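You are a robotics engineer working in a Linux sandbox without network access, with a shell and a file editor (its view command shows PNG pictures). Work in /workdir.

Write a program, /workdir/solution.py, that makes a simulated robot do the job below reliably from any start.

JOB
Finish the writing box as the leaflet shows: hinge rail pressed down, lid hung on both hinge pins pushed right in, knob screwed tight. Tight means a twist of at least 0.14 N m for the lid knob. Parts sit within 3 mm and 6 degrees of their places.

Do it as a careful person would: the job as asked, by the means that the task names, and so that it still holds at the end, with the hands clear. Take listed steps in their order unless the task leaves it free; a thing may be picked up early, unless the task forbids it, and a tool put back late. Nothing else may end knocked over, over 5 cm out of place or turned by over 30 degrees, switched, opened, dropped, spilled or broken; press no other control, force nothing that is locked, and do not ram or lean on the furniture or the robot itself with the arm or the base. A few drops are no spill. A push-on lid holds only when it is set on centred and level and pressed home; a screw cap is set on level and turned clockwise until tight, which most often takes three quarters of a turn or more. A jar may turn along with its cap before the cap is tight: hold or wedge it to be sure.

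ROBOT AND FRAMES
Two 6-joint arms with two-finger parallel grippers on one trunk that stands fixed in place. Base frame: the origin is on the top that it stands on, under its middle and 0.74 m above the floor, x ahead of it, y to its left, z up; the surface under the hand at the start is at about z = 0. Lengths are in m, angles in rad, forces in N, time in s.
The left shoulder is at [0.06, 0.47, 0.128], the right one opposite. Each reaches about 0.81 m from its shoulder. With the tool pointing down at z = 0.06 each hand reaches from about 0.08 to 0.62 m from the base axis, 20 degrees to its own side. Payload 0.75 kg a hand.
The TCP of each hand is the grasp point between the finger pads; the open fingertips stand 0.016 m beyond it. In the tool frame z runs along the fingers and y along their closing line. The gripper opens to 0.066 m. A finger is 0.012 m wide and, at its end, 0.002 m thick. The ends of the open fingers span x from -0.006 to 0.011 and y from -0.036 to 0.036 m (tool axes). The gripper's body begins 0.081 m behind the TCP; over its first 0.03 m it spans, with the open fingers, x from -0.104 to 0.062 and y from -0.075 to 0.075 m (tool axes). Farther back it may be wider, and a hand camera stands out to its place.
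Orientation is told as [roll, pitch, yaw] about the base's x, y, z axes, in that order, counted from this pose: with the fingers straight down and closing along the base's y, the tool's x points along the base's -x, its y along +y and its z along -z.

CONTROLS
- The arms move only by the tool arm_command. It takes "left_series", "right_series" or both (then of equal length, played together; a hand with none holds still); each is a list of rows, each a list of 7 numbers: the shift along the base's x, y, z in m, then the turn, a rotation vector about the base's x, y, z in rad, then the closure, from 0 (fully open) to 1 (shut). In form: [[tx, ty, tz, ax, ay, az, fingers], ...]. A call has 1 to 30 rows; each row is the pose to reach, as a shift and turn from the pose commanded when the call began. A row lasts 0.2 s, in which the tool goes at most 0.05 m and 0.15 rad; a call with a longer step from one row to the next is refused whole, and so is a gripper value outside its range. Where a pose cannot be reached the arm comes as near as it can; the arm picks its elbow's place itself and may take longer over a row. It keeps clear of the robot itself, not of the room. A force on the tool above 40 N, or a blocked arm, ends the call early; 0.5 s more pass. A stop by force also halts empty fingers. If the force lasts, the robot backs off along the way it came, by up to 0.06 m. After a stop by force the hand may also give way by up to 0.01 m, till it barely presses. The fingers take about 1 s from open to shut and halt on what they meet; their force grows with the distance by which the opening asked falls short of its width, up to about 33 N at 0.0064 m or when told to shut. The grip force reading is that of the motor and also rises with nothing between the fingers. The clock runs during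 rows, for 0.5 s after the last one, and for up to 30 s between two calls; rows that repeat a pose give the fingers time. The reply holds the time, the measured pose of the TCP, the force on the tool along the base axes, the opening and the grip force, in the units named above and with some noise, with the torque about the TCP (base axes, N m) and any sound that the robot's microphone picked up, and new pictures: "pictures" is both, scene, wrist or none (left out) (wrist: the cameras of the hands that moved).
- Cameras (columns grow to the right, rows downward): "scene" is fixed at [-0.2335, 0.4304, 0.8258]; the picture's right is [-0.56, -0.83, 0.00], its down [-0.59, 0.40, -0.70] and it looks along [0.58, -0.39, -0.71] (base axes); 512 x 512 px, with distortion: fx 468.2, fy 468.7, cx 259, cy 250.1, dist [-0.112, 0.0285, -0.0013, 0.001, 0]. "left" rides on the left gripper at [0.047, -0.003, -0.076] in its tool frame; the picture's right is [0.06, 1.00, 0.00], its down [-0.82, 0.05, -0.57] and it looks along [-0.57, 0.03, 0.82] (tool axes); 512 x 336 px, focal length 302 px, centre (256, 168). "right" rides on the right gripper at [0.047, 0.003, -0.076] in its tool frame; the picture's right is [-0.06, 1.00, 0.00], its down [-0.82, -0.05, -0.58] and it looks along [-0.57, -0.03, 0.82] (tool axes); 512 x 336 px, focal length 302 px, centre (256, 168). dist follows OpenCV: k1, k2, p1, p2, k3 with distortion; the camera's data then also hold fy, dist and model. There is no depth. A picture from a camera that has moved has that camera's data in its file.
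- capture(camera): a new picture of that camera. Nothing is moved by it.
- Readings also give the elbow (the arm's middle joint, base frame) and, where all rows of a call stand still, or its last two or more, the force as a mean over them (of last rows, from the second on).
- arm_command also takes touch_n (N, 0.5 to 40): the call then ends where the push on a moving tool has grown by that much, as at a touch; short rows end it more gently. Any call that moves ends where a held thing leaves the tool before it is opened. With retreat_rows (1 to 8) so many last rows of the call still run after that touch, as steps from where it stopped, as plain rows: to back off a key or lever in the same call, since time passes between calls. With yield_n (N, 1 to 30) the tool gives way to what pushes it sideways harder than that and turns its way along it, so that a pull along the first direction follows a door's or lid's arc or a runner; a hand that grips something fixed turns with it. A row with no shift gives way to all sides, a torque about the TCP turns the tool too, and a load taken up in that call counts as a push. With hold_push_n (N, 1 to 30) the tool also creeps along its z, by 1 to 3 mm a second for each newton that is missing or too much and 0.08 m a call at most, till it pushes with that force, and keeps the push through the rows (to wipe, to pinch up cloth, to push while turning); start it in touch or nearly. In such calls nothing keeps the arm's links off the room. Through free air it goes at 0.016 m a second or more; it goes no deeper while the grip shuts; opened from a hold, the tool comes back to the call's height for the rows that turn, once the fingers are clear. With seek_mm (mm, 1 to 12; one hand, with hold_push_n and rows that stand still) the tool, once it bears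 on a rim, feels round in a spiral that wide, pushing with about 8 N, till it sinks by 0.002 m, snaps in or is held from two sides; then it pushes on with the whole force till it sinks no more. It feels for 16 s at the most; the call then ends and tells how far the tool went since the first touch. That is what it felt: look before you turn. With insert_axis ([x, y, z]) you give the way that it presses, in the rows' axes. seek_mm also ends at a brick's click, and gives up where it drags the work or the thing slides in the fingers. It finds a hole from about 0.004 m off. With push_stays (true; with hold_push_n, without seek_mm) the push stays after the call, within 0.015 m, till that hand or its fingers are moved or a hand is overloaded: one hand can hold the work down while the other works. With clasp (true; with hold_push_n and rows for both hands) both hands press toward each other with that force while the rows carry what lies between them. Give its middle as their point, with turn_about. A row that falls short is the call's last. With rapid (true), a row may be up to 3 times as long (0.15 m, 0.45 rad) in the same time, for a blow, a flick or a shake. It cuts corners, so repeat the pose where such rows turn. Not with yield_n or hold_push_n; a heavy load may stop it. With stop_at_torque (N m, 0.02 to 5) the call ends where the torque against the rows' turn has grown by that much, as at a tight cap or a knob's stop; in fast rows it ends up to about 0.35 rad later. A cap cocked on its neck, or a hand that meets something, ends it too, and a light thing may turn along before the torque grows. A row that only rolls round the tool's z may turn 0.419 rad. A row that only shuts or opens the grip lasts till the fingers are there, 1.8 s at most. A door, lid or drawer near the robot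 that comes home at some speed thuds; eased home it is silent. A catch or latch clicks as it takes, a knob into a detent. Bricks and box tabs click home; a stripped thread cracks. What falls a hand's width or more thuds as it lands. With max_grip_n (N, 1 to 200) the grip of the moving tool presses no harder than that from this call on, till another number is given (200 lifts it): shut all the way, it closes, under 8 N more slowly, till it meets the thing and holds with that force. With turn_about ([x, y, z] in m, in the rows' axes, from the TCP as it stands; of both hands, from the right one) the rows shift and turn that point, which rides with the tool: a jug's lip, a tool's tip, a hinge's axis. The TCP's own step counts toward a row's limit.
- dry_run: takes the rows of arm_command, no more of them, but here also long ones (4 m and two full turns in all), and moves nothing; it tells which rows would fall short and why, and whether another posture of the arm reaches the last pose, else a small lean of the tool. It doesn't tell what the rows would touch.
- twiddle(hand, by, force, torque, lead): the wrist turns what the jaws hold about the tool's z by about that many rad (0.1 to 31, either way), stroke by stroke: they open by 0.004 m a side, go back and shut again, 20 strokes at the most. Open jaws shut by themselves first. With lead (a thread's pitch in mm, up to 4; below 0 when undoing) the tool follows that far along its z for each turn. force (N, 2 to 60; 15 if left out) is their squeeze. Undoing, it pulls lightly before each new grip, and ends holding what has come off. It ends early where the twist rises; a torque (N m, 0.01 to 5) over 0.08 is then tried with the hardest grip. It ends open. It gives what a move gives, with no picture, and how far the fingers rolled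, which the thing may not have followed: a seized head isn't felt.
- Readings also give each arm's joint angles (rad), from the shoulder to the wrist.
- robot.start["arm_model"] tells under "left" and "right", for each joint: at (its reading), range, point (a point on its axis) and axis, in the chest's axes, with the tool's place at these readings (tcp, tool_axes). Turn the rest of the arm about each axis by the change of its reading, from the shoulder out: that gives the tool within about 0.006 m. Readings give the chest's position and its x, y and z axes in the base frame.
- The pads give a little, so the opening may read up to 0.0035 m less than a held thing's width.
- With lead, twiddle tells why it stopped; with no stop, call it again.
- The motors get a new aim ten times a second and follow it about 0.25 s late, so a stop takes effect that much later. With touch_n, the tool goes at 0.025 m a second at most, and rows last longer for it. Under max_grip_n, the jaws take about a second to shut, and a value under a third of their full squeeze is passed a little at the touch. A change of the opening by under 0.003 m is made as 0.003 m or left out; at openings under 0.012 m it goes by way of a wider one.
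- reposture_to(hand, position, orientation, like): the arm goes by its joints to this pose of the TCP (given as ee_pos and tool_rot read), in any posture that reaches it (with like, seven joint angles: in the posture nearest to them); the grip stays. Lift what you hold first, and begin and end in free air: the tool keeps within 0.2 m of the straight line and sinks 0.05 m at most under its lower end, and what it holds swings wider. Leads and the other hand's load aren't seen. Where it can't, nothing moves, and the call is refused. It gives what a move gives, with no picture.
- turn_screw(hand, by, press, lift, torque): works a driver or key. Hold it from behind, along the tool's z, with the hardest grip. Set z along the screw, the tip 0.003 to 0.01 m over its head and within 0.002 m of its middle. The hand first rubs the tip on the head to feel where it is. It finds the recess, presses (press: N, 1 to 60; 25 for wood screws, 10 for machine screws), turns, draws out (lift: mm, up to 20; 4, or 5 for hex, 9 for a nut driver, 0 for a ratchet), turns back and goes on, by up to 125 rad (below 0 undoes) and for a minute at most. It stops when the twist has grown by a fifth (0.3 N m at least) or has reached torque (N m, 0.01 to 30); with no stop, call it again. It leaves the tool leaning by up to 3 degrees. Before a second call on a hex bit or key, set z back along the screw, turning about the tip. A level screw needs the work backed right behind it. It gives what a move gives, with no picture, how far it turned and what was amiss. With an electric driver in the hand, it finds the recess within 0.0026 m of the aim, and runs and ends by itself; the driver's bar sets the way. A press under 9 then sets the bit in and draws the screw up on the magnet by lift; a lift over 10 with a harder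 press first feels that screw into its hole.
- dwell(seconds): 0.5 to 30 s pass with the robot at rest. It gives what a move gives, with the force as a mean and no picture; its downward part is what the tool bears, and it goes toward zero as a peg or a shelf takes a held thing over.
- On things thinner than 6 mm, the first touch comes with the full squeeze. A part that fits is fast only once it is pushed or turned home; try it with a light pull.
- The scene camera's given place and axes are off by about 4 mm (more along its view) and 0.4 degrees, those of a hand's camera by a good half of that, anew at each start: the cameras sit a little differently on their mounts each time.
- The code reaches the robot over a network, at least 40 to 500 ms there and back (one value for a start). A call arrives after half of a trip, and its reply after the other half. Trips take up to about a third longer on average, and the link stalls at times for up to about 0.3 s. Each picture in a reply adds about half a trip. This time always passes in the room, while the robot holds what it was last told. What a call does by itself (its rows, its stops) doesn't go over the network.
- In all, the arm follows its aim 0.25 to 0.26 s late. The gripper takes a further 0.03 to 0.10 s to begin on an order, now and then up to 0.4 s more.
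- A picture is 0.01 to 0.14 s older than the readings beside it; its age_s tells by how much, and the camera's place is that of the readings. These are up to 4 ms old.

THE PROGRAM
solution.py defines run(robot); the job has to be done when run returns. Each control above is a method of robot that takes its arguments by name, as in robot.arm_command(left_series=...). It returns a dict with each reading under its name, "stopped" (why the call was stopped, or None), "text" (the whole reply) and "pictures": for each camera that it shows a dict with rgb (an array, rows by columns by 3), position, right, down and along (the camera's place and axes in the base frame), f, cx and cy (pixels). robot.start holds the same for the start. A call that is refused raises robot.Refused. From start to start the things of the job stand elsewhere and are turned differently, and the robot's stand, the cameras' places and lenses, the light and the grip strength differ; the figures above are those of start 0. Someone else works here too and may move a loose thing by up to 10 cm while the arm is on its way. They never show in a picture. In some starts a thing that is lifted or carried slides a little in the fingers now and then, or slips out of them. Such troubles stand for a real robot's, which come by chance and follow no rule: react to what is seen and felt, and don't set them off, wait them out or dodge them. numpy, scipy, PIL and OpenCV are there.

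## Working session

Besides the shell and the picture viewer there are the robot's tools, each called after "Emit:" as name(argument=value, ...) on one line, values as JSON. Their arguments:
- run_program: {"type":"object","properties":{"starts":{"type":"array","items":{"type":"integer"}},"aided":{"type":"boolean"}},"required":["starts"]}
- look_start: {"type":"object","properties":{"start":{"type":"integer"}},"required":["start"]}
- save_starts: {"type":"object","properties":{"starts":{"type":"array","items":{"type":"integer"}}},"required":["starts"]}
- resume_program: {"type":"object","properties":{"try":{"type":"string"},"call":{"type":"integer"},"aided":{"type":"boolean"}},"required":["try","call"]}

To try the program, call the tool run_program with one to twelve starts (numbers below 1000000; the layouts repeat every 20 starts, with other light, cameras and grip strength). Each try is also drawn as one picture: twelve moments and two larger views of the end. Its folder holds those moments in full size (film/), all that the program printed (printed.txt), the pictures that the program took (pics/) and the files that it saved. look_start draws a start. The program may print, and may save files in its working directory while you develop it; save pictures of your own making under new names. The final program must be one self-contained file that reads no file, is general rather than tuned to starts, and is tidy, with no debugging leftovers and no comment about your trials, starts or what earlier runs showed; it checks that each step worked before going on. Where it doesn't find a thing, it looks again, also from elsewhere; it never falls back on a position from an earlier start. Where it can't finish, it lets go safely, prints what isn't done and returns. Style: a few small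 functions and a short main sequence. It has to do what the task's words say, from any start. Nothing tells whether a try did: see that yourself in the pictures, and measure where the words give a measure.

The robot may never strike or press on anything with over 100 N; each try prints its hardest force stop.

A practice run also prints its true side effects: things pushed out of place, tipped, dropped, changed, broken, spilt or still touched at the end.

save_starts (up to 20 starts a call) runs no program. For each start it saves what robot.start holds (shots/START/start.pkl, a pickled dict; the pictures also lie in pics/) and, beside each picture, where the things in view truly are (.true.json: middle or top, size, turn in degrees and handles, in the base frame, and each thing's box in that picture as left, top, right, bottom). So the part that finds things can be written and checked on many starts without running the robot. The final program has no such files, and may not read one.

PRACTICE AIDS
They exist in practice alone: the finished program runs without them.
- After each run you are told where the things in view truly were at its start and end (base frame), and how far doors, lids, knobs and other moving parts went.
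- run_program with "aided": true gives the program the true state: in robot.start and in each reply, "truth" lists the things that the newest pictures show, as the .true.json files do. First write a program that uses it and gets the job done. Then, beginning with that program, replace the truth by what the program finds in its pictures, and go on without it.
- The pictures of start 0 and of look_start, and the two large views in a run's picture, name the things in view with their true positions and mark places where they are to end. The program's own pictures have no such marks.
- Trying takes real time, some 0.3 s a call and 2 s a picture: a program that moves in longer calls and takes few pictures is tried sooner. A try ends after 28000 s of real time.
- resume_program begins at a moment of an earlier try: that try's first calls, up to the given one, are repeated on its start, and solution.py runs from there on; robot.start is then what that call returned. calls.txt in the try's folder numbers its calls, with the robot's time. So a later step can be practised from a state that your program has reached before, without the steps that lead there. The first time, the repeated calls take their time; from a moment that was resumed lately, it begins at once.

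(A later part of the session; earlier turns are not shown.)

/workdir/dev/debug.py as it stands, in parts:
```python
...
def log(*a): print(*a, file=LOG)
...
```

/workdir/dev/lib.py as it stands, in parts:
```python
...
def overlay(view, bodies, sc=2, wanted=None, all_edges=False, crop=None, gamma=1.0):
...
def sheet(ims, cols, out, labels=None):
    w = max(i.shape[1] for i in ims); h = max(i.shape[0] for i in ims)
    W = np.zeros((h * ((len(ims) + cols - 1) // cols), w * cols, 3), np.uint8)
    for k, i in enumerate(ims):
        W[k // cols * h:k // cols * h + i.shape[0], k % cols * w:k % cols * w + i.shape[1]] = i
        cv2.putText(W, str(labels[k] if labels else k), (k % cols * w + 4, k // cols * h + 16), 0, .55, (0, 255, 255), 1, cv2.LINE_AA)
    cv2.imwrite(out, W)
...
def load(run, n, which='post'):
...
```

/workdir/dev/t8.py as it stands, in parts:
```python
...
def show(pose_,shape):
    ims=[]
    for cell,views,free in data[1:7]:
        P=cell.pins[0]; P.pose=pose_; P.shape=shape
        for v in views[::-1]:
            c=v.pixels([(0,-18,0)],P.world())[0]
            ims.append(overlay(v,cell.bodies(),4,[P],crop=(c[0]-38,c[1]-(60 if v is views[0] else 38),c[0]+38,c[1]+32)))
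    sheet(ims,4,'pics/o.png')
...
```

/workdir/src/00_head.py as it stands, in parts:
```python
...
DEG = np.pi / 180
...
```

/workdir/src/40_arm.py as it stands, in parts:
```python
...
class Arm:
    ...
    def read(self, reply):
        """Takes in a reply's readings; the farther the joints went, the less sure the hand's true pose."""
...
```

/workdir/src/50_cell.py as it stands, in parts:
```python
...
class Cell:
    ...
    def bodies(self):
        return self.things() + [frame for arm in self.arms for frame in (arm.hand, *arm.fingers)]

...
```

```bash
cd /workdir; cat > dev/show.sh <<'E'
#!/bin/bash
# show.sh run from-pattern lines [all]
if [ -z "$4" ]; then F='^      \(left\|right\) moved'; else F='^NOTHING'; fi
grep -v "$F" /workdir/runs/$1/log.txt | grep -m1 -A$3 -e "$2" | cut -c1-190
E
chmod +x dev/show.sh; dev/show.sh 027_start0 "=== fit_lid" 95
```

```text
========= fit_lid lid clock 213.1
choose_grasp right lid
  choose_grasp -> [1]
take right lid
  look 29 call 120 t 1.0 box [-0.03  0.16 -0.11]
      lid moved [-0.32 -0.53 -0.17 -0.1   0.08 -0.18] at [ -92.75 -264.85   35.82   -0.4    -0.2   176.26] est-true [-0.2 -0.6  0.1] yaw 86.0 tilt 0
  look 30 call 123 t 0.8 box [-0.03  0.16 -0.11]
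      lid moved [ 0.35  0.49  0.02  0.01  0.01 -0.29] at [ -93.13 -265.31   35.84   -0.42   -0.19  175.97] est-true [-53.6 -38.3   1.1] yaw 88.0 tilt 2
TROUBLE call 123 the lid is not where it was
search lid
  look 31 call 131 t 1.0 box [ 0.07  0.45 -0.01]
  recognise 32 lid right q 0.75 [ -40.64 -227.79   36.78    3.26    0.56  177.35] est-true [-0.5  0.1  0.2] yaw 88.0 tilt 2
  look 33 call 133 t 1.3 box [0.52 0.65 0.04]
  recognise 34 lid right q 0.75 [ -39.73 -227.43   35.17    2.65    0.02  177.66] est-true [ 0.4  0.7 -1.1] yaw 88.0 tilt 2
choose_grasp right lid
  choose_grasp -> [1]
take right lid
  look 35 call 136 t 0.8 box [0.52 0.65 0.04]
      lid moved [ 0.72  0.6   0.62  0.21 -0.34 -0.18] at [ -41.12 -228.61   35.83    3.2     0.36  177.44] est-true [-0.3  0.  -0.7] yaw 88.0 tilt 2
  look 36 call 139 t 0.8 box [0.52 0.65 0.04]
      lid moved [-0.17  0.    0.01  0.03  0.11  0.03] at [ -40.95 -228.62   35.83    3.02    0.41  177.47] est-true [-0.1  0.1 -0.6] yaw 88.0 tilt 2
  take -> opening 3.5 F [0.82 0.57 0.  ] off [-0.03 -0.01  0.85 -0.11  0.05  0.04]
carry right lid
watch left
  look 37 call 150 t 2.6 box [0.35 0.34 0.03]
      lid moved [ 0.14 -0.83  0.08  0.18 -0.52 -0.11] at [-37.05  -2.06 116.71   1.7   -1.54  -0.15] est-true [ 0.1 -0.7 -0.4] yaw -90.0 tilt 2
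align right lid 0.6
  look 38 call 161 t 2.0 box [0.45 0.2  0.05]
      lid moved [-0.05 -0.26 -0.03 -0.07 -0.02 -0.34] at [-31.93  -0.34  68.88  -0.08  -0.04  -0.34] est-true [-0.7  0.  -0. ] yaw -90.0 tilt 0
  align -> [ 0.46 -0.34 -0.02  1.28 -0.34 -0.22]
feed right lid
  look 39 call 168 t 2.9 box [ 0.24  0.26 -0.14]
      lid moved [ 0.05 -0.53 -0.05 -0.3   0.14 -0.54] at [-21.64   0.51  64.79   0.06   0.06  -0.47] est-true [-0.6 -0.7 -1. ] yaw -91.0 tilt 0
  feed -> 0.4 [-0.41  0.51 -0.28  0.73  0.51 -0.14] F [-0.8  0.6 -1. ]
  look 40 call 171 t 2.7 box [ 0.28  0.31 -0.11]
      lid moved [-0.03 -0.3   0.03 -0.19 -0.07 -0.29] at [-21.49   0.59  64.86   0.06  -0.03  -0.3 ] est-true [-0.4 -0.8 -1. ] yaw -90.0 tilt 0
release right lid
confirm lid
  look 41 call 177 t 1.7 box [ 0.19  0.16 -0.13]
      lid moved [ 0.02 -0.07 -0.31 -0.15  0.18  0.08] at [-21.82   0.47  64.67  -0.03   0.25  -0.22] est-true [-0.8 -0.1 -1. ] yaw -90.0 tilt 0
checkpoint fit_pin_left_pin call 177
========= fit_pin left pin clock 344.8
choose_grasp left left pin
  choose_grasp -> [0]
choose_grasp left left pin
  choose_grasp -> [0]
take left left pin
  look 42 call 182 t 1.1 box [ 0.47  0.31 -0.13]
      left pin moved [ 0.24  0.68  0.09 -0.08  0.    0.71] at [ 29.67 216.85  33.23  -0.1    0.     0.84] est-true [0.9 0.8 0.4] yaw 0.0 tilt 90
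  look 43 call 185 t 1.0 box [ 0.89 -0.02  0.05]
      left pin moved [ 0.04 -0.17  0.38 -0.03 -0.27 -0.18] at [ 29.98 216.92  33.61  -0.13  -0.27   0.48] est-true [0.8 0.6 0.8] yaw 0.0 tilt 90
  take -> opening 8.6 F [-0.97  0.19 -0.13] off [ 0.   -0.52  0.48 -0.29  0.03 -0.39]
carry left left pin
watch right
  look 44 call 192 t 2.6 box [ 0.57  0.18 -0.01]
      left pin moved [-0.02 -0.47 -0.97 -0.45  0.22 -0.42] at [-20.66 146.7  106.59  -0.6    0.1   -0.24] est-true [-0.1  0.5  0.9] yaw 1.0 tilt 90
align left left pin 0.6
  look 45 call 197 t 1.9 box [ 0.34  0.19 -0.17]
      left pin moved [ 0.12 -0.46 -0.28 -0.5   0.03  0.07] at [-22.32 146.48  78.82  -0.57   0.09   0.18] est-true [ 0.5 -0.6  0.1] yaw -2.0 tilt 90
  align -> [-0.37 -0.22 -0.2  -0.46 -0.22 -0.48]
feed left left pin
  look 46 call 208 t 3.0 box [ 0.52 -0.88 -0.15]
      left pin moved [-0.06  0.72  0.79 -0.23 -0.04  0.34] at [-20.94 106.69  79.24   0.65   0.06   0.02] est-true [-0.2  0.5  0.2] yaw 6.0 tilt 91
  feed -> 12.0 [ 0.87 11.99 -0.81  0.87 11.99 -0.48] F [-3.8  8.7  3.4]
release left left pin
  look 47 call 214 t 1.6 box [ 0.4  -0.94 -0.21]
      left pin moved [-0.79  0.2  -0.33 -0.15  0.    0.1 ] at [-21.41 106.36  79.15   0.39  -0.15   0.1 ] est-true [0.4 0.2 0.2] yaw 12.0 tilt 91
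drive_pin left pin 4
  look 48 call 216 t 0.7 box [ 0.47 -1.02 -0.15]
      left pin moved [-0.07  0.25  0.04 -0.04  0.    0.12] at [-21.47 106.61  79.19   0.35  -0.14   0.22] est-true [0.3 0.3 0.2] yaw 12.0 tilt 91
  look 49 call 231 t 2.0 box [ 0.4  -0.87 -0.22]
      left pin moved [ 0.17 -0.86 -0.06  0.12 -0.   -0.19] at [-21.3  105.75  79.13   0.47  -0.15   0.03] est-true [ 0.5 10.6  0.2] yaw 0.0 tilt 90
drive_pin left pin 5
  look 50 call 233 t 1.2 box [ 0.37 -1.02 -0.21]
      left pin moved [ 0.    0.41 -0.02  0.01  0.    0.04] at [-21.3  106.16  79.11   0.48  -0.15   0.07] est-true [ 0.5 10.9  0.1] yaw 0.0 tilt 90
  look 51 call 249 t 1.7 box [ 0.4  -0.99 -0.25]
      left pin moved [-0.14 -0.77 -0.39  0.1   0.    0.01] at [-21.43 105.39  78.72   0.59  -0.14   0.08] est-true [ 0.4 10.2 -0.3] yaw 0.0 tilt 90
drive_pin left pin 6
  look 52 call 251 t 0.8 box [ 0.4  -0.92 -0.21]
      left pin moved [ 0.14  0.17  0.02 -0.01  0.01  0.22] at [-21.3  105.56  78.74   0.58  -0.14   0.3 ] est-true [ 0.6 10.4 -0.2] yaw 0.0 tilt 90
  look 53 call 267 t 2.0 box [ 0.36 -0.98 -0.21]
      left pin moved [-0.17  0.7  -0.02  0.14  0.   -0.09] at [-21.47 106.25  78.73   0.72  -0.13   0.21] est-true [ 0.3 11.  -0.3] yaw 0.0 tilt 90
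drive_pin left pin 7
  look 54 call 270 t 1.2 box [ 0.41 -0.97 -0.23]
      left pin moved [-0.09 -0.36  0.01  0.01  0.    0.  ] at [-21.56 105.89  78.73   0.73  -0.13   0.21] est-true [ 0.3 10.7 -0.3] yaw 0.0 tilt 90
  look 55 call 286 t 1.8 box [ 0.4  -0.95 -0.22]
      left pin moved [ 0.15  0.54  0.05  0.11 -0.01  0.  ] at [-21.41 106.43  78.79   0.84  -0.13   0.21] est-true [ 0.5 12.2 -0.2] yaw 0.0 tilt 90
TROUBLE call 286 the left pin does not go right in
choose_grasp left left pin
  choose_grasp -> [0]
choose_grasp left left pin
  choose_grasp -> [0]
take left left pin
  look 56 call 291 t 0.9 box [ 0.42 -0.9  -0.32]
      left pin moved [-0.76 -0.41  0.06 -0.02 -0.02 -0.41] at [-22.18 106.01  78.85   0.82  -0.15  -0.2 ] est-true [-0.3 11.9 -0.2] yaw 0.0 tilt 90
  look 57 call 294 t 0.9 box [ 0.22 -0.96 -0.3 ]
```

```bash
cd /workdir && dev/show.sh 027_start2 "=== fit_part" 50 all
```

```text
========= fit_partition partition clock 40.8
choose_grasp left partition
  choose_grasp -> [0]
take left partition
  look 13 call 25 t 1.3 box [ 0.1  -0.29  0.18]
      left moved [ 1.07  1.1   1.64  0.16 -0.45  0.07] board:462/497 partition:120/121 left pin:24/27 right pin:20/21 knob:2/2 pen rest:184/184
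      partition moved [-0.73  0.1   0.62  0.03  0.61 -0.03] at [-64.93 290.6   18.62   0.03   0.61  -0.2 ] est-true [-0.5  0.1  0.6] yaw -90.0 tilt 0
  look 14 call 28 t 0.7 box [ 0.1  -0.29  0.18]
      left moved [-0.06 -0.44 -0.65  0.04  0.1  -0.01] board:234/251 partition:125/131 pen rest:170/171
      partition moved [ 0.59 -0.09 -0.63 -0.1  -0.65  0.02] at [-64.35 290.5   17.98  -0.06  -0.04  -0.18] est-true [-0.2  0.  -0. ] yaw -90.0 tilt 0
  take -> opening 4.8 F [ 0.93 -1.33  0.17] off [-0.4   0.68 -0.3  -0.02  0.03 -0.04]
carry left partition
watch right
  look 15 call 37 t 2.3 box [ 0.23 -0.06  0.17]
      left moved [-4.26  1.95 -5.49 -0.08 -0.29  0.6 ] board:6/15 box:218/302 partition:110/158 knob:39/47
      right moved [ 2.54 -1.38 -3.48 -2.13 -1.94 -1.41] board:41/204 box:91/529 partition:34/98 left pin:1/3 right pin:6/11 pen rest:3/47
      partition moved [-1.9   1.44  1.97  1.26  0.55  0.05] at [-52.19  34.39  81.81   1.51   0.12   0.59] est-true [-2.  -0.4  0.8] yaw -89.0 tilt 0
align left partition 0.4
  look 16 call 51 t 2.2 box [ 0.07 -0.4  -0.29]
      left moved [ 0.03 -0.11  0.78 -0.06  0.71 -0.45] board:17/17 box:146/158 partition:96/149 knob:42/48
      right moved [-0.03  0.72  0.05  0.09  0.05  0.01] board:65/256 box:87/514 partition:15/95 left pin:0/2 right pin:4/12 pen rest:2/47
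      partition moved [-0.8  -0.21  1.5   0.22  0.63 -0.25] at [-46.65  29.62  69.19   0.25   1.49  -0.53] est-true [-2.9 -0.6  6.2] yaw -90.0 tilt 6
  look 17 call 66 t 2.6 box [-0.25 -0.18 -0.4 ]
      left moved [-0.26  0.69  0.01 -0.21 -0.07 -0.2 ] board:17/17 box:145/150 partition:102/152 knob:35/44
      right moved [-0.12  0.08  0.36 -0.12  0.04 -0.09] board:61/256 box:80/495 partition:21/89 left pin:1/4 right pin:5/12 pen rest:3/47
      partition moved [-0.42  0.38 -1.6   0.18  0.27  0.34] at [-45.92  29.42  65.67  -0.21  -0.06   0.35] est-true [-3.   0.6  4.7] yaw -89.0 tilt 5
  look 18 call 80 t 3.1 box [-0.5  -0.05 -0.54]
      left moved [-0.26  0.52  0.22 -0.17 -0.   -0.22] board:17/17 box:125/129 partition:110/165 knob:37/43
      right moved [-0.07  0.21  0.17 -0.04  0.13 -0.15] board:72/264 box:75/491 partition:17/92 left pin:1/3 right pin:6/12 pen rest:1/48
      partition moved [-0.17 -0.17 -1.23 -0.31 -0.17  0.13] at [-45.92  29.86  66.    -0.44  -0.21  -0.02] est-true [-4.2  0.4  3. ] yaw -90.0 tilt 5
  look 19 call 95 t 3.0 box [-0.52  0.02 -0.55]
      left moved [-0.    0.34  0.   -0.05  0.06 -0.02] board:18/18 box:120/123 partition:110/173 knob:40/50
      right moved [-0.39  0.03  0.14 -0.02 -0.05 -0.19] board:69/258 box:81/501 partition:14/91 left pin:0/2 right pin:6/12 pen rest:2/46
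      partition moved [-0.31 -0.34  0.03 -0.59  0.19  0.16] at [-46.11  29.28  67.18  -0.63   0.2    0.06] est-true [-4.3  1.   3.2] yaw -90.0 tilt 5
  align -> [-1.11 -0.78  0.35 -1.11 -0.67  0.  ]
feed left partition
  look 20 call 99 t 2.5 box [-0.83 -0.03 -0.71]
      left moved [-0.5  -0.06 -0.21  0.03 -0.08 -0.06] board:17/17 box:120/121 partition:99/151 knob:32/40
      right moved [ 0.31  0.12  0.09  0.01  0.02 -0.01] board:68/258 box:83/491 partition:23/87 left pin:1/3 right pin:6/12 pen rest:4/47
      partition moved [-0.83  0.45  1.85  0.74  0.23  0.13] at [-47.29  29.2   65.71   0.25   0.05   0.12] est-true [-4.7  0.7  5.7] yaw -90.0 tilt 4
  feed -> 44.8 [-2.29 -0.91 44.76 -2.29 -0.7  44.67] F [-4.3  7.4  4.5]
align left partition 0.4
  look 21 call 116 t 2.8 box [-0.94  0.1  -0.83]
      left moved [-0.24  0.23  0.26 -0.05 -0.04 -0.12] board:17/17 box:121/123 partition:99/156 knob:33/41
      right moved [-0.38  0.32  0.1  -0.02 -0.07  0.  ] board:67/257 box:84/499 partition:16/92 left pin:1/3 right pin:5/12 pen rest:3/49
      partition moved [ 1.   -0.87 -1.1  -1.19 -0.49  0.12] at [-45.86  28.97  66.06  -1.19  -0.4   -0.05] est-true [-4.5  1.2  4.1] yaw -90.0 tilt 5
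  look 22 call 131 t 2.4 box [-1.43  0.11 -1.22]
      left moved [-0.9  -0.2  -0.29  0.18 -0.12 -0.28] board:17/17 box:125/138 partition:85/161 knob:49/55
      right moved [-0.05  0.48  0.07  0.01  0.06 -0.03] board:67/257 box:83/485 partition:16/93 left pin:2/3 right pin:5/12 pen rest:2/47
      partition moved [ 1.17 -0.85 -1.02 -0.6  -0.08  0.02] at [-44.41  28.01  66.74  -0.53  -0.17  -0.03] est-true [-4.3 -0.7  3.7] yaw -91.0 tilt 6
  look 23 call 143 t 2.7 box [-2.45  0.12 -1.24]
```

```bash
cd /workdir && dev/show.sh 027_start9 "=== fit_part" 32; cat > /tmp/v.py <<'E'
import sys
exec(open('/workdir/dev/lib.py').read())
ims=[];labs=[]
for a in sys.argv[2:]:
    run,n=a.split(':'); 
    cell,views,free=load('/workdir/runs/'+run,int(n))
    for v in views: ims.append(overlay(v,cell.bodies(),sc=1.5,gamma=0.8)); labs.append(a+' '+v.frame.name)
sheet(ims,2,sys.argv[1],labs)
E
cp /tmp/v.py dev/v.py; python3 dev/v.py /tmp/a.png 027_start9:17 027_start9:19 027_start2:15
```

```text
========= fit_partition partition clock 34.3
choose_grasp left partition
  choose_grasp -> [0]
take left partition
  look 13 call 25 t 0.8 box [ 0.55 -0.96  0.25]
      partition moved [-0.02 -0.04 -0.18 -0.24 -0.23 -0.03] at [-64.28 291.2   17.82  -0.24  -0.23  -0.28] est-true [-0.1  0.  -0.2] yaw -90.0 tilt 0
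  look 14 call 28 t 0.8 box [ 0.55 -0.96  0.25]
      partition moved [-0.01 -0.01  0.11  0.02  0.08  0.05] at [-64.29 291.19  17.93  -0.22  -0.16  -0.24] est-true [-0.1  0.  -0.1] yaw -90.0 tilt 0
  take -> opening 4.8 F [-0.47  0.58 -0.1 ] off [ 0.24  0.17  1.73 -0.17 -0.23 -0.07]
carry left partition
   TEXT call 34 stopped in row 12 (left hand): the held thing left the tool; the commanded pose is now the measured one
TROUBLE call 34 the left arm stopped: stopped in row 12 (left hand): the held thing left the tool; the commanded pose is now the measured one
search partition
  look 15 call 42 t 0.9 box [ 0.39 -1.01  0.16]
  recognise 16 partition left q 0.00
  look 17 call 43 t 1.2 box [-0.7  -0.66 -0.16]
  recognise 18 partition right q 0.62 [ -96.1  -255.84   35.59   -6.02   -5.14   89.81] est-true [ -51.7 -282.6   32.4] yaw -55.0 tilt 90
  look 19 call 45 t 1.1 box [-0.52 -0.49 -0.19]
  recognise 20 partition right q 0.46 [ -94.51 -282.74   20.02  -10.42  -14.59   90.37] est-true [ -53.3 -310.8   16.2] yaw -55.0 tilt 90
  look 21 call 47 t 0.9 box [-0.6  -0.21 -0.09]
  recognise 22 partition right q 0.00
  recognise 23 partition scene q 0.00
  look 24 call 51 t 0.8 box [-0.31 -1.17 -0.25]
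  recognise 25 partition left q 0.40 [  86.44   20.81   14.62    0.26   -0.52 -138.26] est-true [133.3  -6.1  11.6] yaw -55.0 tilt 90
  look 26 call 54 t 0.9 box [-0.38 -1.18 -0.16]
  recognise 27 partition left q 0.00
  look 28 call 56 t 1.0 box [-0.26 -1.42 -0.17]
  recognise 29 partition left q 0.00
  look 30 call 59 t 1.1 box [-0.51 -0.78 -0.17]
  recognise 31 partition right q 0.35 [ -40.52 -200.32   43.58    0.23   -1.79  136.22] est-true [   6.3 -227.8   40.6] yaw -55.0 tilt 90
  look 32 call 62 t 1.1 box [-0.28 -0.43 -0.29]
  recognise 33 partition right q 0.76 [-100.3  -260.17   51.84  -10.47   -3.84   89.16] est-true [ -56.6 -285.6   48.5] yaw -55.0 tilt 90
choose_grasp left partition
```

View /tmp/a.png

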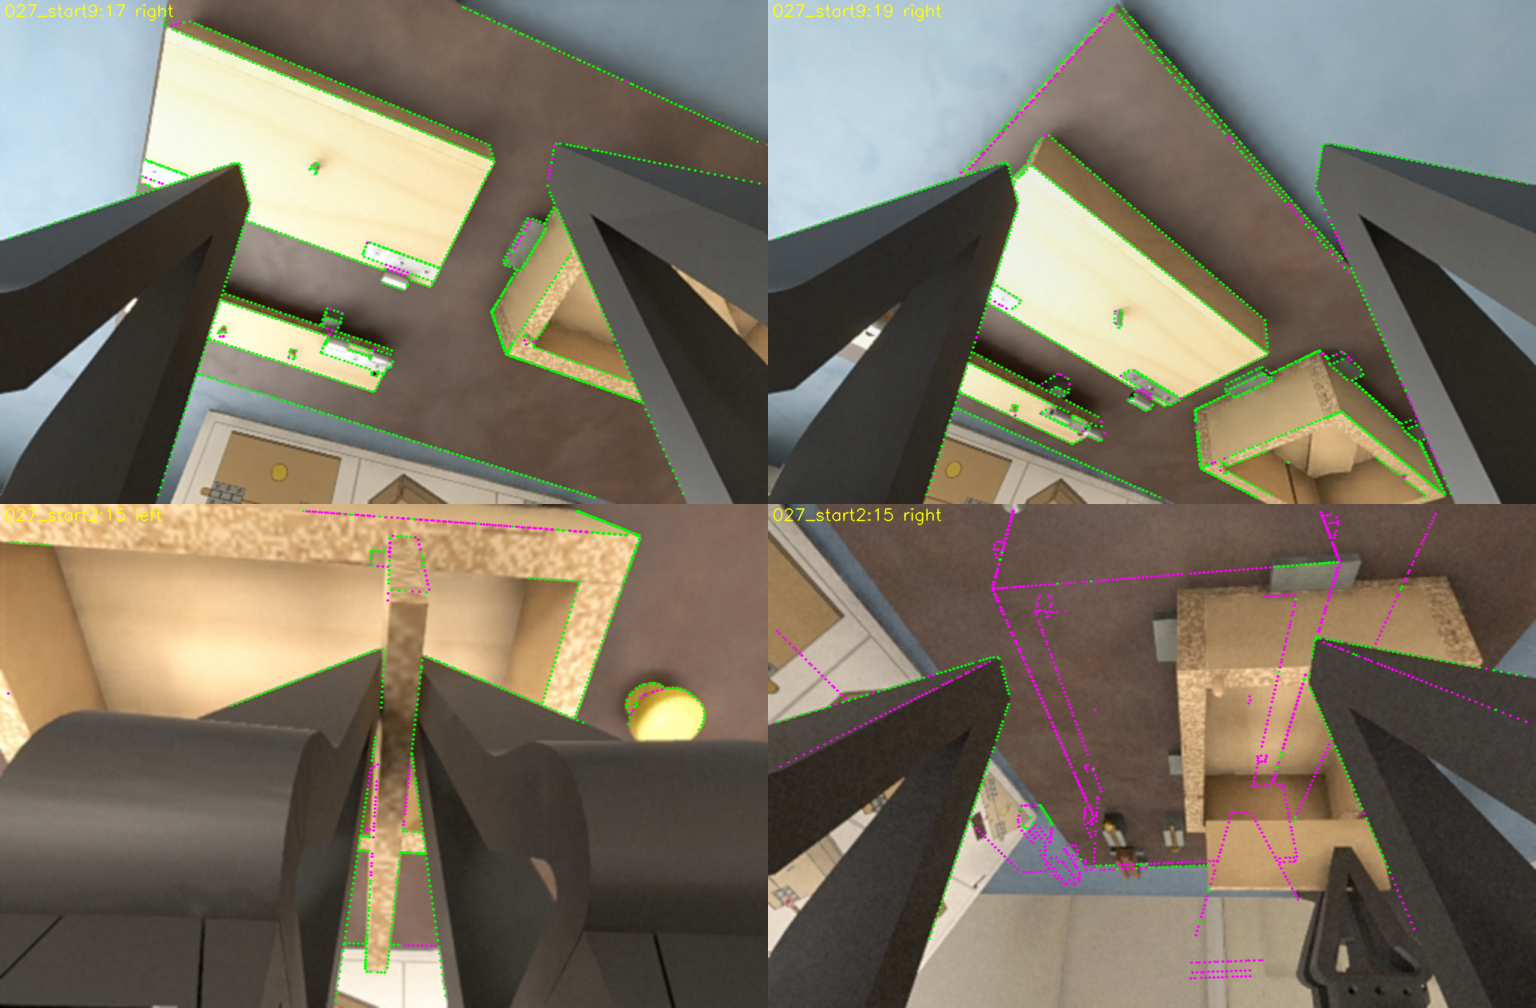

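```bash
cd /workdir && dev/show.sh 027_start2 "look 1 " 28 all; python3 - <<'E'
exec(open('/workdir/dev/lib.py').read())
for r in ('027_start2','027_start0','027_start5','027_start9','027_start18','027_start19','026_start6'):
    for f in sorted(glob.glob(f'/workdir/runs/{r}/cp_*.pkl'),key=os.path.getmtime)[:4]:
        d=pickle.load(open(f,'rb'))
        print(r,os.path.basename(f)[3:-4].ljust(24),*[ (a['bias']/DEG).round(1) for a in d['arms']])
E
```

```text
  look 1 call 3 t 1.3 box [ 0.13  0.1  -0.02]
      left moved [-11.35  -2.69   5.62  -3.81   3.08   3.05] board:515/548 box:219/275 partition:63/69 left pin:25/28 right pin:21/26 pen rest:56/57
  look 2 call 9 t 1.1 box [ 0.05  0.02 -0.1 ]
      left moved [-1.1   3.54 -1.64 -0.16  0.03  0.19] board:521/555 box:214/242 partition:66/66 left pin:22/28 right pin:22/26 pen rest:76/77
  look 3 call 10 t 1.5 box [-0.33 -0.14  0.02]
      right moved [-3.95  9.21 -4.39  1.51 -1.7   1.33] board:327/422 box:218/223 hinge rail:164/171
  look 4 call 16 t 1.1 box [-0.43 -0.2   0.03]
      right moved [-3.57  0.12  2.09  0.2   0.16  0.15] board:317/395 box:261/268 hinge rail:166/171
board [317.02 -35.92   0.    -0.    -0.    -0.1 ] [320. -40.   0.]
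search lid
  look 5 call 17 t 1.1 box [-0.44 -0.22  0.03]
      right moved [-0.06 -0.03 -0.03  0.01 -0.02  0.  ] board:318/395 box:263/269 hinge rail:167/171
  recognise 6 lid right q 0.75 [-105.52 -280.58   18.64  -16.69   -6.39  128.77] est-true [ 2.  -1.3 -7.6] yaw 41.0 tilt 11
  look 7 call 19 t 1.2 box [-0.43  0.56 -0.1 ]
      right moved [-9.83  1.74  4.98 -0.31  0.24 -0.1 ] board:268/481 box:182/195 hinge rail:185/207
  recognise 8 lid right q 0.83 [-110.2  -279.5    30.88   -9.89  -10.47  129.73] est-true [-1.5 -0.2 -0.2] yaw 41.0 tilt 11
search knob
  look 9 call 21 t 0.9 box [ 0.05 -0.   -0.03]
      left moved [ 0.05 -0.32 -0.03 -0.03 -0.06 -0.07] board:519/552 box:212/243 partition:67/67 left pin:23/28 right pin:24/27 pen rest:75/75
  recognise 10 knob left q 0.53 [ -34.06  149.98   14.97    0.11   -0.38 -178.65] est-true [-0.1  0.  -0. ] yaw 60.0 tilt 0
  look 11 call 23 t 0.9 box [ 0.1  -0.29  0.18]
      left moved [-0.21 -2.04 -1.14 -0.01  0.47 -0.18] board:230/252 box:223/249 partition:6/6 left pin:13/13 right pin:5/7
  recognise 12 knob left q 0.56 [-34.34 150.11  14.96   0.11   0.38  -2.02] est-true [-0.3  0.1 -0. ] yaw 60.0 tilt 0
checkpoint fit_partition_partition call 23
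========= fit_partition partition clock 40.8
choose_grasp left partition
  choose_grasp -> [0]
take left partition
  look 13 call 25 t 1.3 box [ 0.1  -0.29  0.18]
027_start2 fit_partition_partition  [-1.3 -2.2  2.3  5.4 -1.8  1.2] [13.2 -2.2  0.3 -1.1 -0.3 11.4]
027_start0 fit_partition_partition  [ 0.5  1.1 -1.2 -0.3 -0.9 -1.8] [-6.8  0.2  0.3  3.   1.9 -8.5]
027_start0 fit_rail_hinge_rail      [ 0.5  1.5 -2.6 -0.5 -0.1 -1.7] [-3.1 -0.   0.4  2.9  2.8 -5.1]
027_start0 fit_lid_lid              [ 0.7  1.3 -1.4 -0.4 -0.8 -1.6] [-2.5 -0.2  0.6  2.6  2.3 -4.3]
027_start0 fit_pin_left_pin         [ 0.9  1.2 -1.3 -0.6 -1.  -1.3] [-2.3 -0.8  1.7  2.2  1.4 -3.9]
027_start5 fit_partition_partition  [-0.5  0.6 -0.6  0.1  0.7 -0.7] [-5.5 -0.1  0.4  1.8  1.3 -2.7]
027_start5 fit_rail_hinge_rail      [-0.3  0.5 -0.9 -0.   1.1 -0.3] [-1.8  0.   0.1  1.7  2.2  0.9]
027_start5 fit_lid_lid              [-0.1  0.7 -0.6 -0.   0.8 -0.1] [-1.4 -0.1  0.2  1.6  2.   1.5]
027_start5 fit_pin_left_pin         [-0.3  0.7 -0.5  0.1  0.6 -0.4] [-1.3 -0.6  1.2  1.3  1.   1.7]
027_start9 fit_partition_partition  [-1.6  0.5 -0.9  7.4  0.9 -0.1] [ 0.7 -1.8  1.5 -4.2 -0.7 -0.7]
027_start18 fit_partition_partition  [ 1.3 -1.5  2.   1.2 -2.5  1.4] [ 1.3 -2.6  2.7 -1.2 -1.1  1.1]
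027_start18 fit_rail_hinge_rail      [ 1.1 -1.7  2.9  1.2 -3.4  1.1] [ 1.7 -1.2  1.8 -1.5 -1.9  1.2]
027_start18 fit_lid_lid              [ 0.6 -1.9  2.4  1.3 -2.5  0.1] [ 1.4 -1.2  2.2 -1.5 -2.2  1. ]
027_start18 fit_pin_left_pin         [ 0.8 -2.   2.5  1.2 -2.7  0.6] [ 1.5 -0.8  1.5 -1.2 -1.6  1.2]
027_start19 fit_partition_partition  [ 0.2  0.3 -0.3  4.3 -1.4 -0.1] [-0.9 -2.   1.3 -1.5 -0.3 -3. ]
027_start19 fit_rail_hinge_rail      [-0.2  0.8 -1.   3.9 -1.5 -0.4] [-0.  -1.6  2.2 -1.3 -1.4 -2.5]
027_start19 fit_lid_lid              [ 0.1  0.2 -0.2  3.7 -1.9 -0. ] [ 0.2 -2.1  3.6 -1.3 -2.4 -2.5]
027_start19 fit_pin_left_pin         [ 0.1  0.3 -0.2  3.9 -1.9 -0.1] [ 0.4 -2.3  3.8 -1.5 -2.6 -1.7]
026_start6 fit_partition_partition  [-0.4  2.  -2.4 -0.5  2.6 -5. ] [-1.6 -2.   1.   2.2 -1.5 -2. ]
026_start6 fit_rail_hinge_rail      [-0.5  2.5 -3.9 -0.6  3.4 -5.2] [-0.7 -1.4  1.8  1.9 -2.9 -1.3]
026_start6 fit_lid_lid              [-0.2  2.  -2.4 -0.6  2.4 -4.5] [-0.6 -1.5  2.5  2.2 -3.4 -1.5]
026_start6 fit_pin_left_pin         [-0.2  2.1 -2.3 -0.5  2.3 -4.6] [-0.3 -1.7  2.7  2.  -3.6 -0.9]
```

```bash
cd /workdir && cat > dev/raw.py <<'E'
import sys
exec(open('/workdir/dev/lib.py').read())
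ims=[];labs=[]
for a in sys.argv[2:]:
    run,n=a.split(':'); 
    cell,views,free=load('/workdir/runs/'+run,int(n))
    for v in views: ims.append(cv2.resize(np.clip(v.rgb[...,::-1],0,255).astype(np.uint8),None,fx=1.5,fy=1.5,interpolation=cv2.INTER_CUBIC)[:504]); labs.append(a+' '+v.frame.name)
sheet(ims,2,sys.argv[1],labs)
E
python3 dev/raw.py /tmp/a.png 027_start9:24 027_start9:26 027_start9:28 027_start9:30; dev/show.sh 027_start5 "=== fit_pin right" 75 | tail -42; dev/show.sh 027_start18 "=== fit_lid" 90 | grep -v "  look"
```

```text
      right pin moved [ 0.83  0.67  1.39  0.59 -0.58 -0.36] at [ -19.59 -148.3   105.55    1.09    1.31  179.87] est-true [ 0.1 -0.2  0.3] yaw -173.0 tilt 89
align right right pin 0.6
  look 56 call 331 t 1.7 box [ 0.58 -0.24 -0.05]
      right pin moved [ 0.05  0.13  0.13 -0.13 -0.19  0.08] at [ -21.98 -147.21   79.89   -0.31   -0.01 -179.76] est-true [-0.5 -0.2  0.9] yaw -177.0 tilt 89
  align -> [-0.38 -0.51  0.38 -0.26 -0.51  0.38]
feed right right pin
  look 57 call 335 t 2.0 box [ 0.51  0.47 -0.05]
      right pin moved [ 0.16  0.25  0.31 -2.19  0.    1.28] at [ -20.34 -144.63   74.48   -0.36    1.86 -178.85] est-true [-0.2 -0.9  0.9] yaw 175.0 tilt 91
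  feed -> 50.0 [  0.49 -49.95  -4.01   1.06 -49.94  -4.61] F [-1.7 -5.7 -3.2]
align right right pin 0.6
  look 58 call 344 t 1.7 box [ 0.53  0.62 -0.02]
      right pin moved [-0.08 -0.16 -0.02 -0.77 -0.2  -0.27] at [ -21.25 -146.49   80.05    0.11   -1.22  179.66] est-true [-0.6 -0.6  0.4] yaw 179.0 tilt 90
  look 59 call 350 t 1.4 box [ 0.56  0.67 -0.05]
      right pin moved [ 0.01  0.18  0.2   0.09 -0.17 -0.43] at [ -21.91 -146.61   79.17    0.43    0.18  179.69] est-true [-0.3 -0.7  1.2] yaw -176.0 tilt 89
  align -> [ 0.15  0.09 -0.43 -0.01  0.09 -0.37]
feed right right pin
  look 60 call 360 t 2.3 box [ 0.76  0.49 -0.02]
      right pin moved [-0.13  0.18 -0.34 -0.23  0.06 -0.49] at [ -21.72 -107.49   78.58   -0.     -0.04  179.16] est-true [ 0.3 -0.7 -0.3] yaw 170.0 tilt 92
  feed -> 12.8 [  0.8  -12.79  -0.89   0.37 -12.79  -0.91] F [-2.8 -7.4  0.7]
release right right pin
  look 61 call 366 t 1.3 box [ 0.77  0.42 -0.04]
      right pin moved [ 1.06 -0.45  0.1   0.    0.    0.17] at [ -21.89 -107.18   78.84   -0.44   -0.04  179.29] est-true [ 0.1 -0.5 -0. ] yaw 174.0 tilt 91
drive_pin right pin 4
  look 62 call 368 t 0.8 box [ 0.79  0.55 -0.08]
      right pin moved [ 0.04  0.04  0.08 -0.01  0.01  0.09] at [ -21.93 -107.21   78.92   -0.45   -0.04  179.38] est-true [-0.  -0.4  0.1] yaw 174.0 tilt 91
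  look 63 call 383 t 1.3 box [ 0.71  0.54 -0.  ]
      right pin moved [-0.04 -1.87  0.02 -0.04 -0.    0.07] at [ -21.88 -105.34   78.94   -0.45   -0.1   179.45] est-true [  0.1 -11.5   0.1] yaw 180.0 tilt 90
drive_pin right pin 5
  look 64 call 385 t 0.7 box [ 0.68  0.61 -0.02]
      right pin moved [ 0.15  0.07 -0.02  0.01 -0.    0.22] at [ -22.02 -105.41   78.92   -0.45   -0.08  179.67] est-true [ -0.2 -11.6   0.1] yaw 180.0 tilt 90
  look 65 call 400 t 1.6 box [0.66 0.6  0.01]
      right pin moved [-0.22  0.29  0.11 -0.09 -0.    0.01] at [ -21.81 -105.7    79.03   -0.44   -0.23  179.68] est-true [  0.  -11.9   0.2] yaw 180.0 tilt 90
drive_pin right pin 6
  look 66 call 402 t 0.8 box [ 0.7   0.53 -0.04]
      right pin moved [ 0.07  0.16  0.02 -0.03  0.   -0.04] at [ -21.88 -105.86   79.05   -0.45   -0.27  179.64] est-true [ -0.1 -12.1   0.3] yaw 180.0 tilt 90
  look 67 call 417 t 1.4 box [ 0.77  0.53 -0.02]
      right pin moved [ 0.05 -0.03  0.04 -0.08 -0.    0.1 ] at [ -21.93 -105.83   79.09   -0.44   -0.4   179.74] est-true [ -0.  -12.    0.3] yaw 180.0 tilt 90
drive_pin right pin 7
  look 68 call 419 t 0.7 box [ 0.73  0.43 -0.05]
      right pin moved [ 0.02 -0.49 -0.01  0.02 -0.   -0.09] at [ -21.95 -105.33   79.08   -0.44   -0.37  179.65] est-true [ -0.1 -11.6   0.3] yaw 180.0 tilt 90
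  look 69 call 436 t 1.4 box [ 0.75  0.56 -0.04]
      right pin moved [ 0.18  0.78  0.12 -0.04 -0.    0.07] at [ -22.13 -106.12   79.2    -0.43   -0.43  179.71] est-true [ -0.3 -12.3   0.5] yaw 180.0 tilt 90
========= fit_lid lid clock 191.5
choose_grasp right lid
  choose_grasp -> [0]
take right lid
      lid moved [ 0.21  0.3  -0.54 -0.18  0.03 -0.07] at [ -54.8  -280.16   17.02   12.     10.67  -84.02] est-true [-0.4 -0.1 -0.5] yaw -175.0 tilt 15
      lid moved [-0.08 -0.23 -0.    0.12 -0.11  0.02] at [ -55.04 -280.11   17.03   12.02   10.49  -84.02] est-true [-0.7 -0.1 -0.6] yaw -175.0 tilt 15
  take -> opening 3.5 F [ 0.12  0.05 -0.02] off [ 0.15 -0.82  0.28 -0.08 -0.02  0.04]
carry right lid
watch left
      lid moved [ 1.32 -3.95 -0.69 -0.41 -0.57 -5.93] at [-24.09  -4.06 111.3    0.38  -0.4   -5.13] est-true [-0.6 -0.8  1.1] yaw -95.0 tilt 2
align right lid 0.6
      lid moved [-0.4  -2.72 -2.04  0.22 -0.26 -1.14] at [-31.28   0.69  66.32   0.28  -0.11  -1.33] est-true [-0.8 -0.4 -0.6] yaw -91.0 tilt 0
      lid moved [-0.09 -0.2   0.14  0.02 -0.3  -0.14] at [-32.4   -0.8   69.14  -0.06  -0.25   0.04] est-true [ 0.  -0.7 -0.9] yaw -90.0 tilt 0
      lid moved [ 0.01 -0.02 -0.23  0.05  0.32 -0.09] at [-33.49   0.14  68.78   0.04   0.44  -0.1 ] est-true [ 0.1 -0.7 -0.7] yaw -90.0 tilt 1
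  align -> [-0.81  0.14 -0.27 -0.57  0.14 -0.17]
feed right lid
      lid moved [ 0.07 -1.09  0.19 -0.11 -0.16 -1.26] at [-22.22   0.43  64.95   0.08  -0.18  -0.86] est-true [ 0.2  0.  -1. ] yaw -91.0 tilt 0
  feed -> 1.5 [-1.48  0.43 -0.15  0.63  0.42  0.05] F [2.  3.7 1.3]
      lid moved [ 0.06 -0.75  0.14  0.04 -0.18 -0.88] at [-22.39  -0.34  64.83   0.08  -0.09  -0.95] est-true [-0.  -0.6 -1.1] yaw -91.0 tilt 0
      lid moved [ 0.03 -0.61 -0.01 -0.04  0.05 -0.73] at [-22.17  -0.39  64.77   0.08   0.06  -0.83] est-true [ 0.1 -0.8 -1. ] yaw -91.0 tilt 0
      lid moved [-0.04  0.07 -0.07  0.25  0.03 -0.03] at [-22.87   0.06  64.96   0.19   0.15  -0.21] est-true [-0.6 -0.2 -0.8] yaw -90.0 tilt 0
release right lid
confirm lid
      lid moved [-0.13  0.15 -0.72 -0.04 -0.01  0.2 ] at [-23.27  -0.37  64.74   0.03   0.12  -0.02] est-true [-0.1 -0.1 -1. ] yaw -90.0 tilt 0
TROUBLE call 177 the lid does not sit right
choose_grasp right lid
  choose_grasp -> [0]
take right lid
      lid moved [ 0.16 -0.09 -0.33  0.21  0.07  0.15] at [-23.11  -0.46  64.41   0.24   0.19   0.13] est-true [ 0.1 -0.5 -1.3] yaw -90.0 tilt 0
      lid moved [ 0.24  0.13 -0.05  0.    0.14  0.16] at [-22.87  -0.33  64.36   0.24   0.33   0.28] est-true [ 0.2 -0.5 -1.2] yaw -90.0 tilt 0
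  take -> opening 3.5 F [-1.54 -3.17 -0.28] off [-0.89 -1.04  0.31 -0.21  0.01  0.13]
watch left
      lid moved [-0.64 -0.45  0.78 -0.44 -0.4  -0.03] at [-22.92  -0.36  65.58  -0.07  -0.09   0.1 ] est-true [-1.  -0.2 -0.3] yaw -90.0 tilt 0
align right lid 0.6
      lid moved [ 0.73  0.77 -0.58  0.53 -0.05  0.68] at [-32.58   1.11  68.27   0.34  -0.12   0.72] est-true [-0.5 -0.5 -0.6] yaw -89.0 tilt 0
      lid moved [ 0.04  0.03 -0.06  0.01 -0.05  0.05] at [-32.93   0.03  69.35   0.02   0.04   0.1 ] est-true [-0.8 -1.1 -0.4] yaw -90.0 tilt 0
  align -> [ 0.    0.03  0.33 -0.25  0.03  0.37]
feed right lid
      lid moved [ 0.02 -0.64  0.48  0.23 -0.43 -0.72] at [-30.04   0.95  65.     0.03  -0.35  -0.07] est-true [-0.7 -0.7 -1.1] yaw -90.0 tilt 0
  feed -> 8.3 [-8.33  0.95 -0.04 -8.16  0.95  0.04] F [-2.5 -2.8 -2.3]
align right lid 0.6
      lid moved [-0.01  0.15 -0.24  0.09  0.18  0.11] at [-32.95   0.64  68.38   0.28   0.04   0.19] est-true [-0.6 -0.2 -0.4] yaw -90.0 tilt 0
      lid moved [-0.59 -0.21  0.5  -0.2   0.23 -0.1 ] at [-33.6    0.21  66.33  -0.16   0.35   0.01] est-true [-0.3 -0.4 -0.2] yaw -90.0 tilt 0
      lid moved [-0.01 -0.01  0.01 -0.03  0.03 -0.03] at [-32.93  -0.32  68.9   -0.06   0.03  -0.08] est-true [-0.7 -0.9  0.1] yaw -90.0 tilt 0
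  align -> [-0.23 -0.32 -0.03 -0.04 -0.33 -0.17]
feed right lid
      lid moved [ 0.54 -0.27 -0.66  0.01  0.1  -0.5 ] at [-21.45   0.56  64.79   0.01  -0.06  -0.33] est-true [-0.2 -0.5 -1.1] yaw -90.0 tilt 0
  feed -> 0.1 [-0.06  0.56 -0.22  0.76  0.56 -0.2 ] F [ 0.8  2.8 -0.7]
      lid moved [-0.28  0.09  0.37 -0.1  -0.37  0.15] at [-21.04   0.54  65.6    0.12  -0.5   -0.19] est-true [-0.8 -0.6 -0.6] yaw -90.0 tilt 0
      lid moved [ 0.24  0.17 -0.11  0.21  0.04  0.22] at [-22.07  -0.08  65.05   0.15   0.03   0.13] est-true [-0.9 -0.7 -0.7] yaw -90.0 tilt 0
release right lid
confirm lid
      lid moved [-0.13 -0.03 -0.88 -0.2  -0.04 -0.09] at [-22.09   0.12  64.8    0.    -0.04   0.04] est-true [-0.8 -0.4 -1. ] yaw -90.0 tilt 0
checkpoint fit_pin_left_pin call 257
========= fit_pin left pin clock 406.1
choose_grasp left left pin
  choose_grasp -> [0]
choose_grasp left left pin
  choose_grasp -> [0]
take left left pin
      left pin moved [ 0.1  -0.37 -0.22 -1.16  0.19  0.23] at [ 29.96 216.73  32.97  -1.17   0.17   0.17] est-true [ 0.6 -0.3  0.4] yaw 0.0 tilt 90
      left pin moved [ 0.14  0.18  0.11  0.14 -0.03 -0.23] at [ 30.69 217.16  33.08  -1.03   0.13  -0.14] est-true [ 0.6 -0.1  0.5] yaw 0.0 tilt 90
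  take -> opening 8.6 F [-0.71  0.29 -0.37] off [-0.38  0.1   0.77 -0.1  -0.16 -0.47]
carry left left pin
watch right
```

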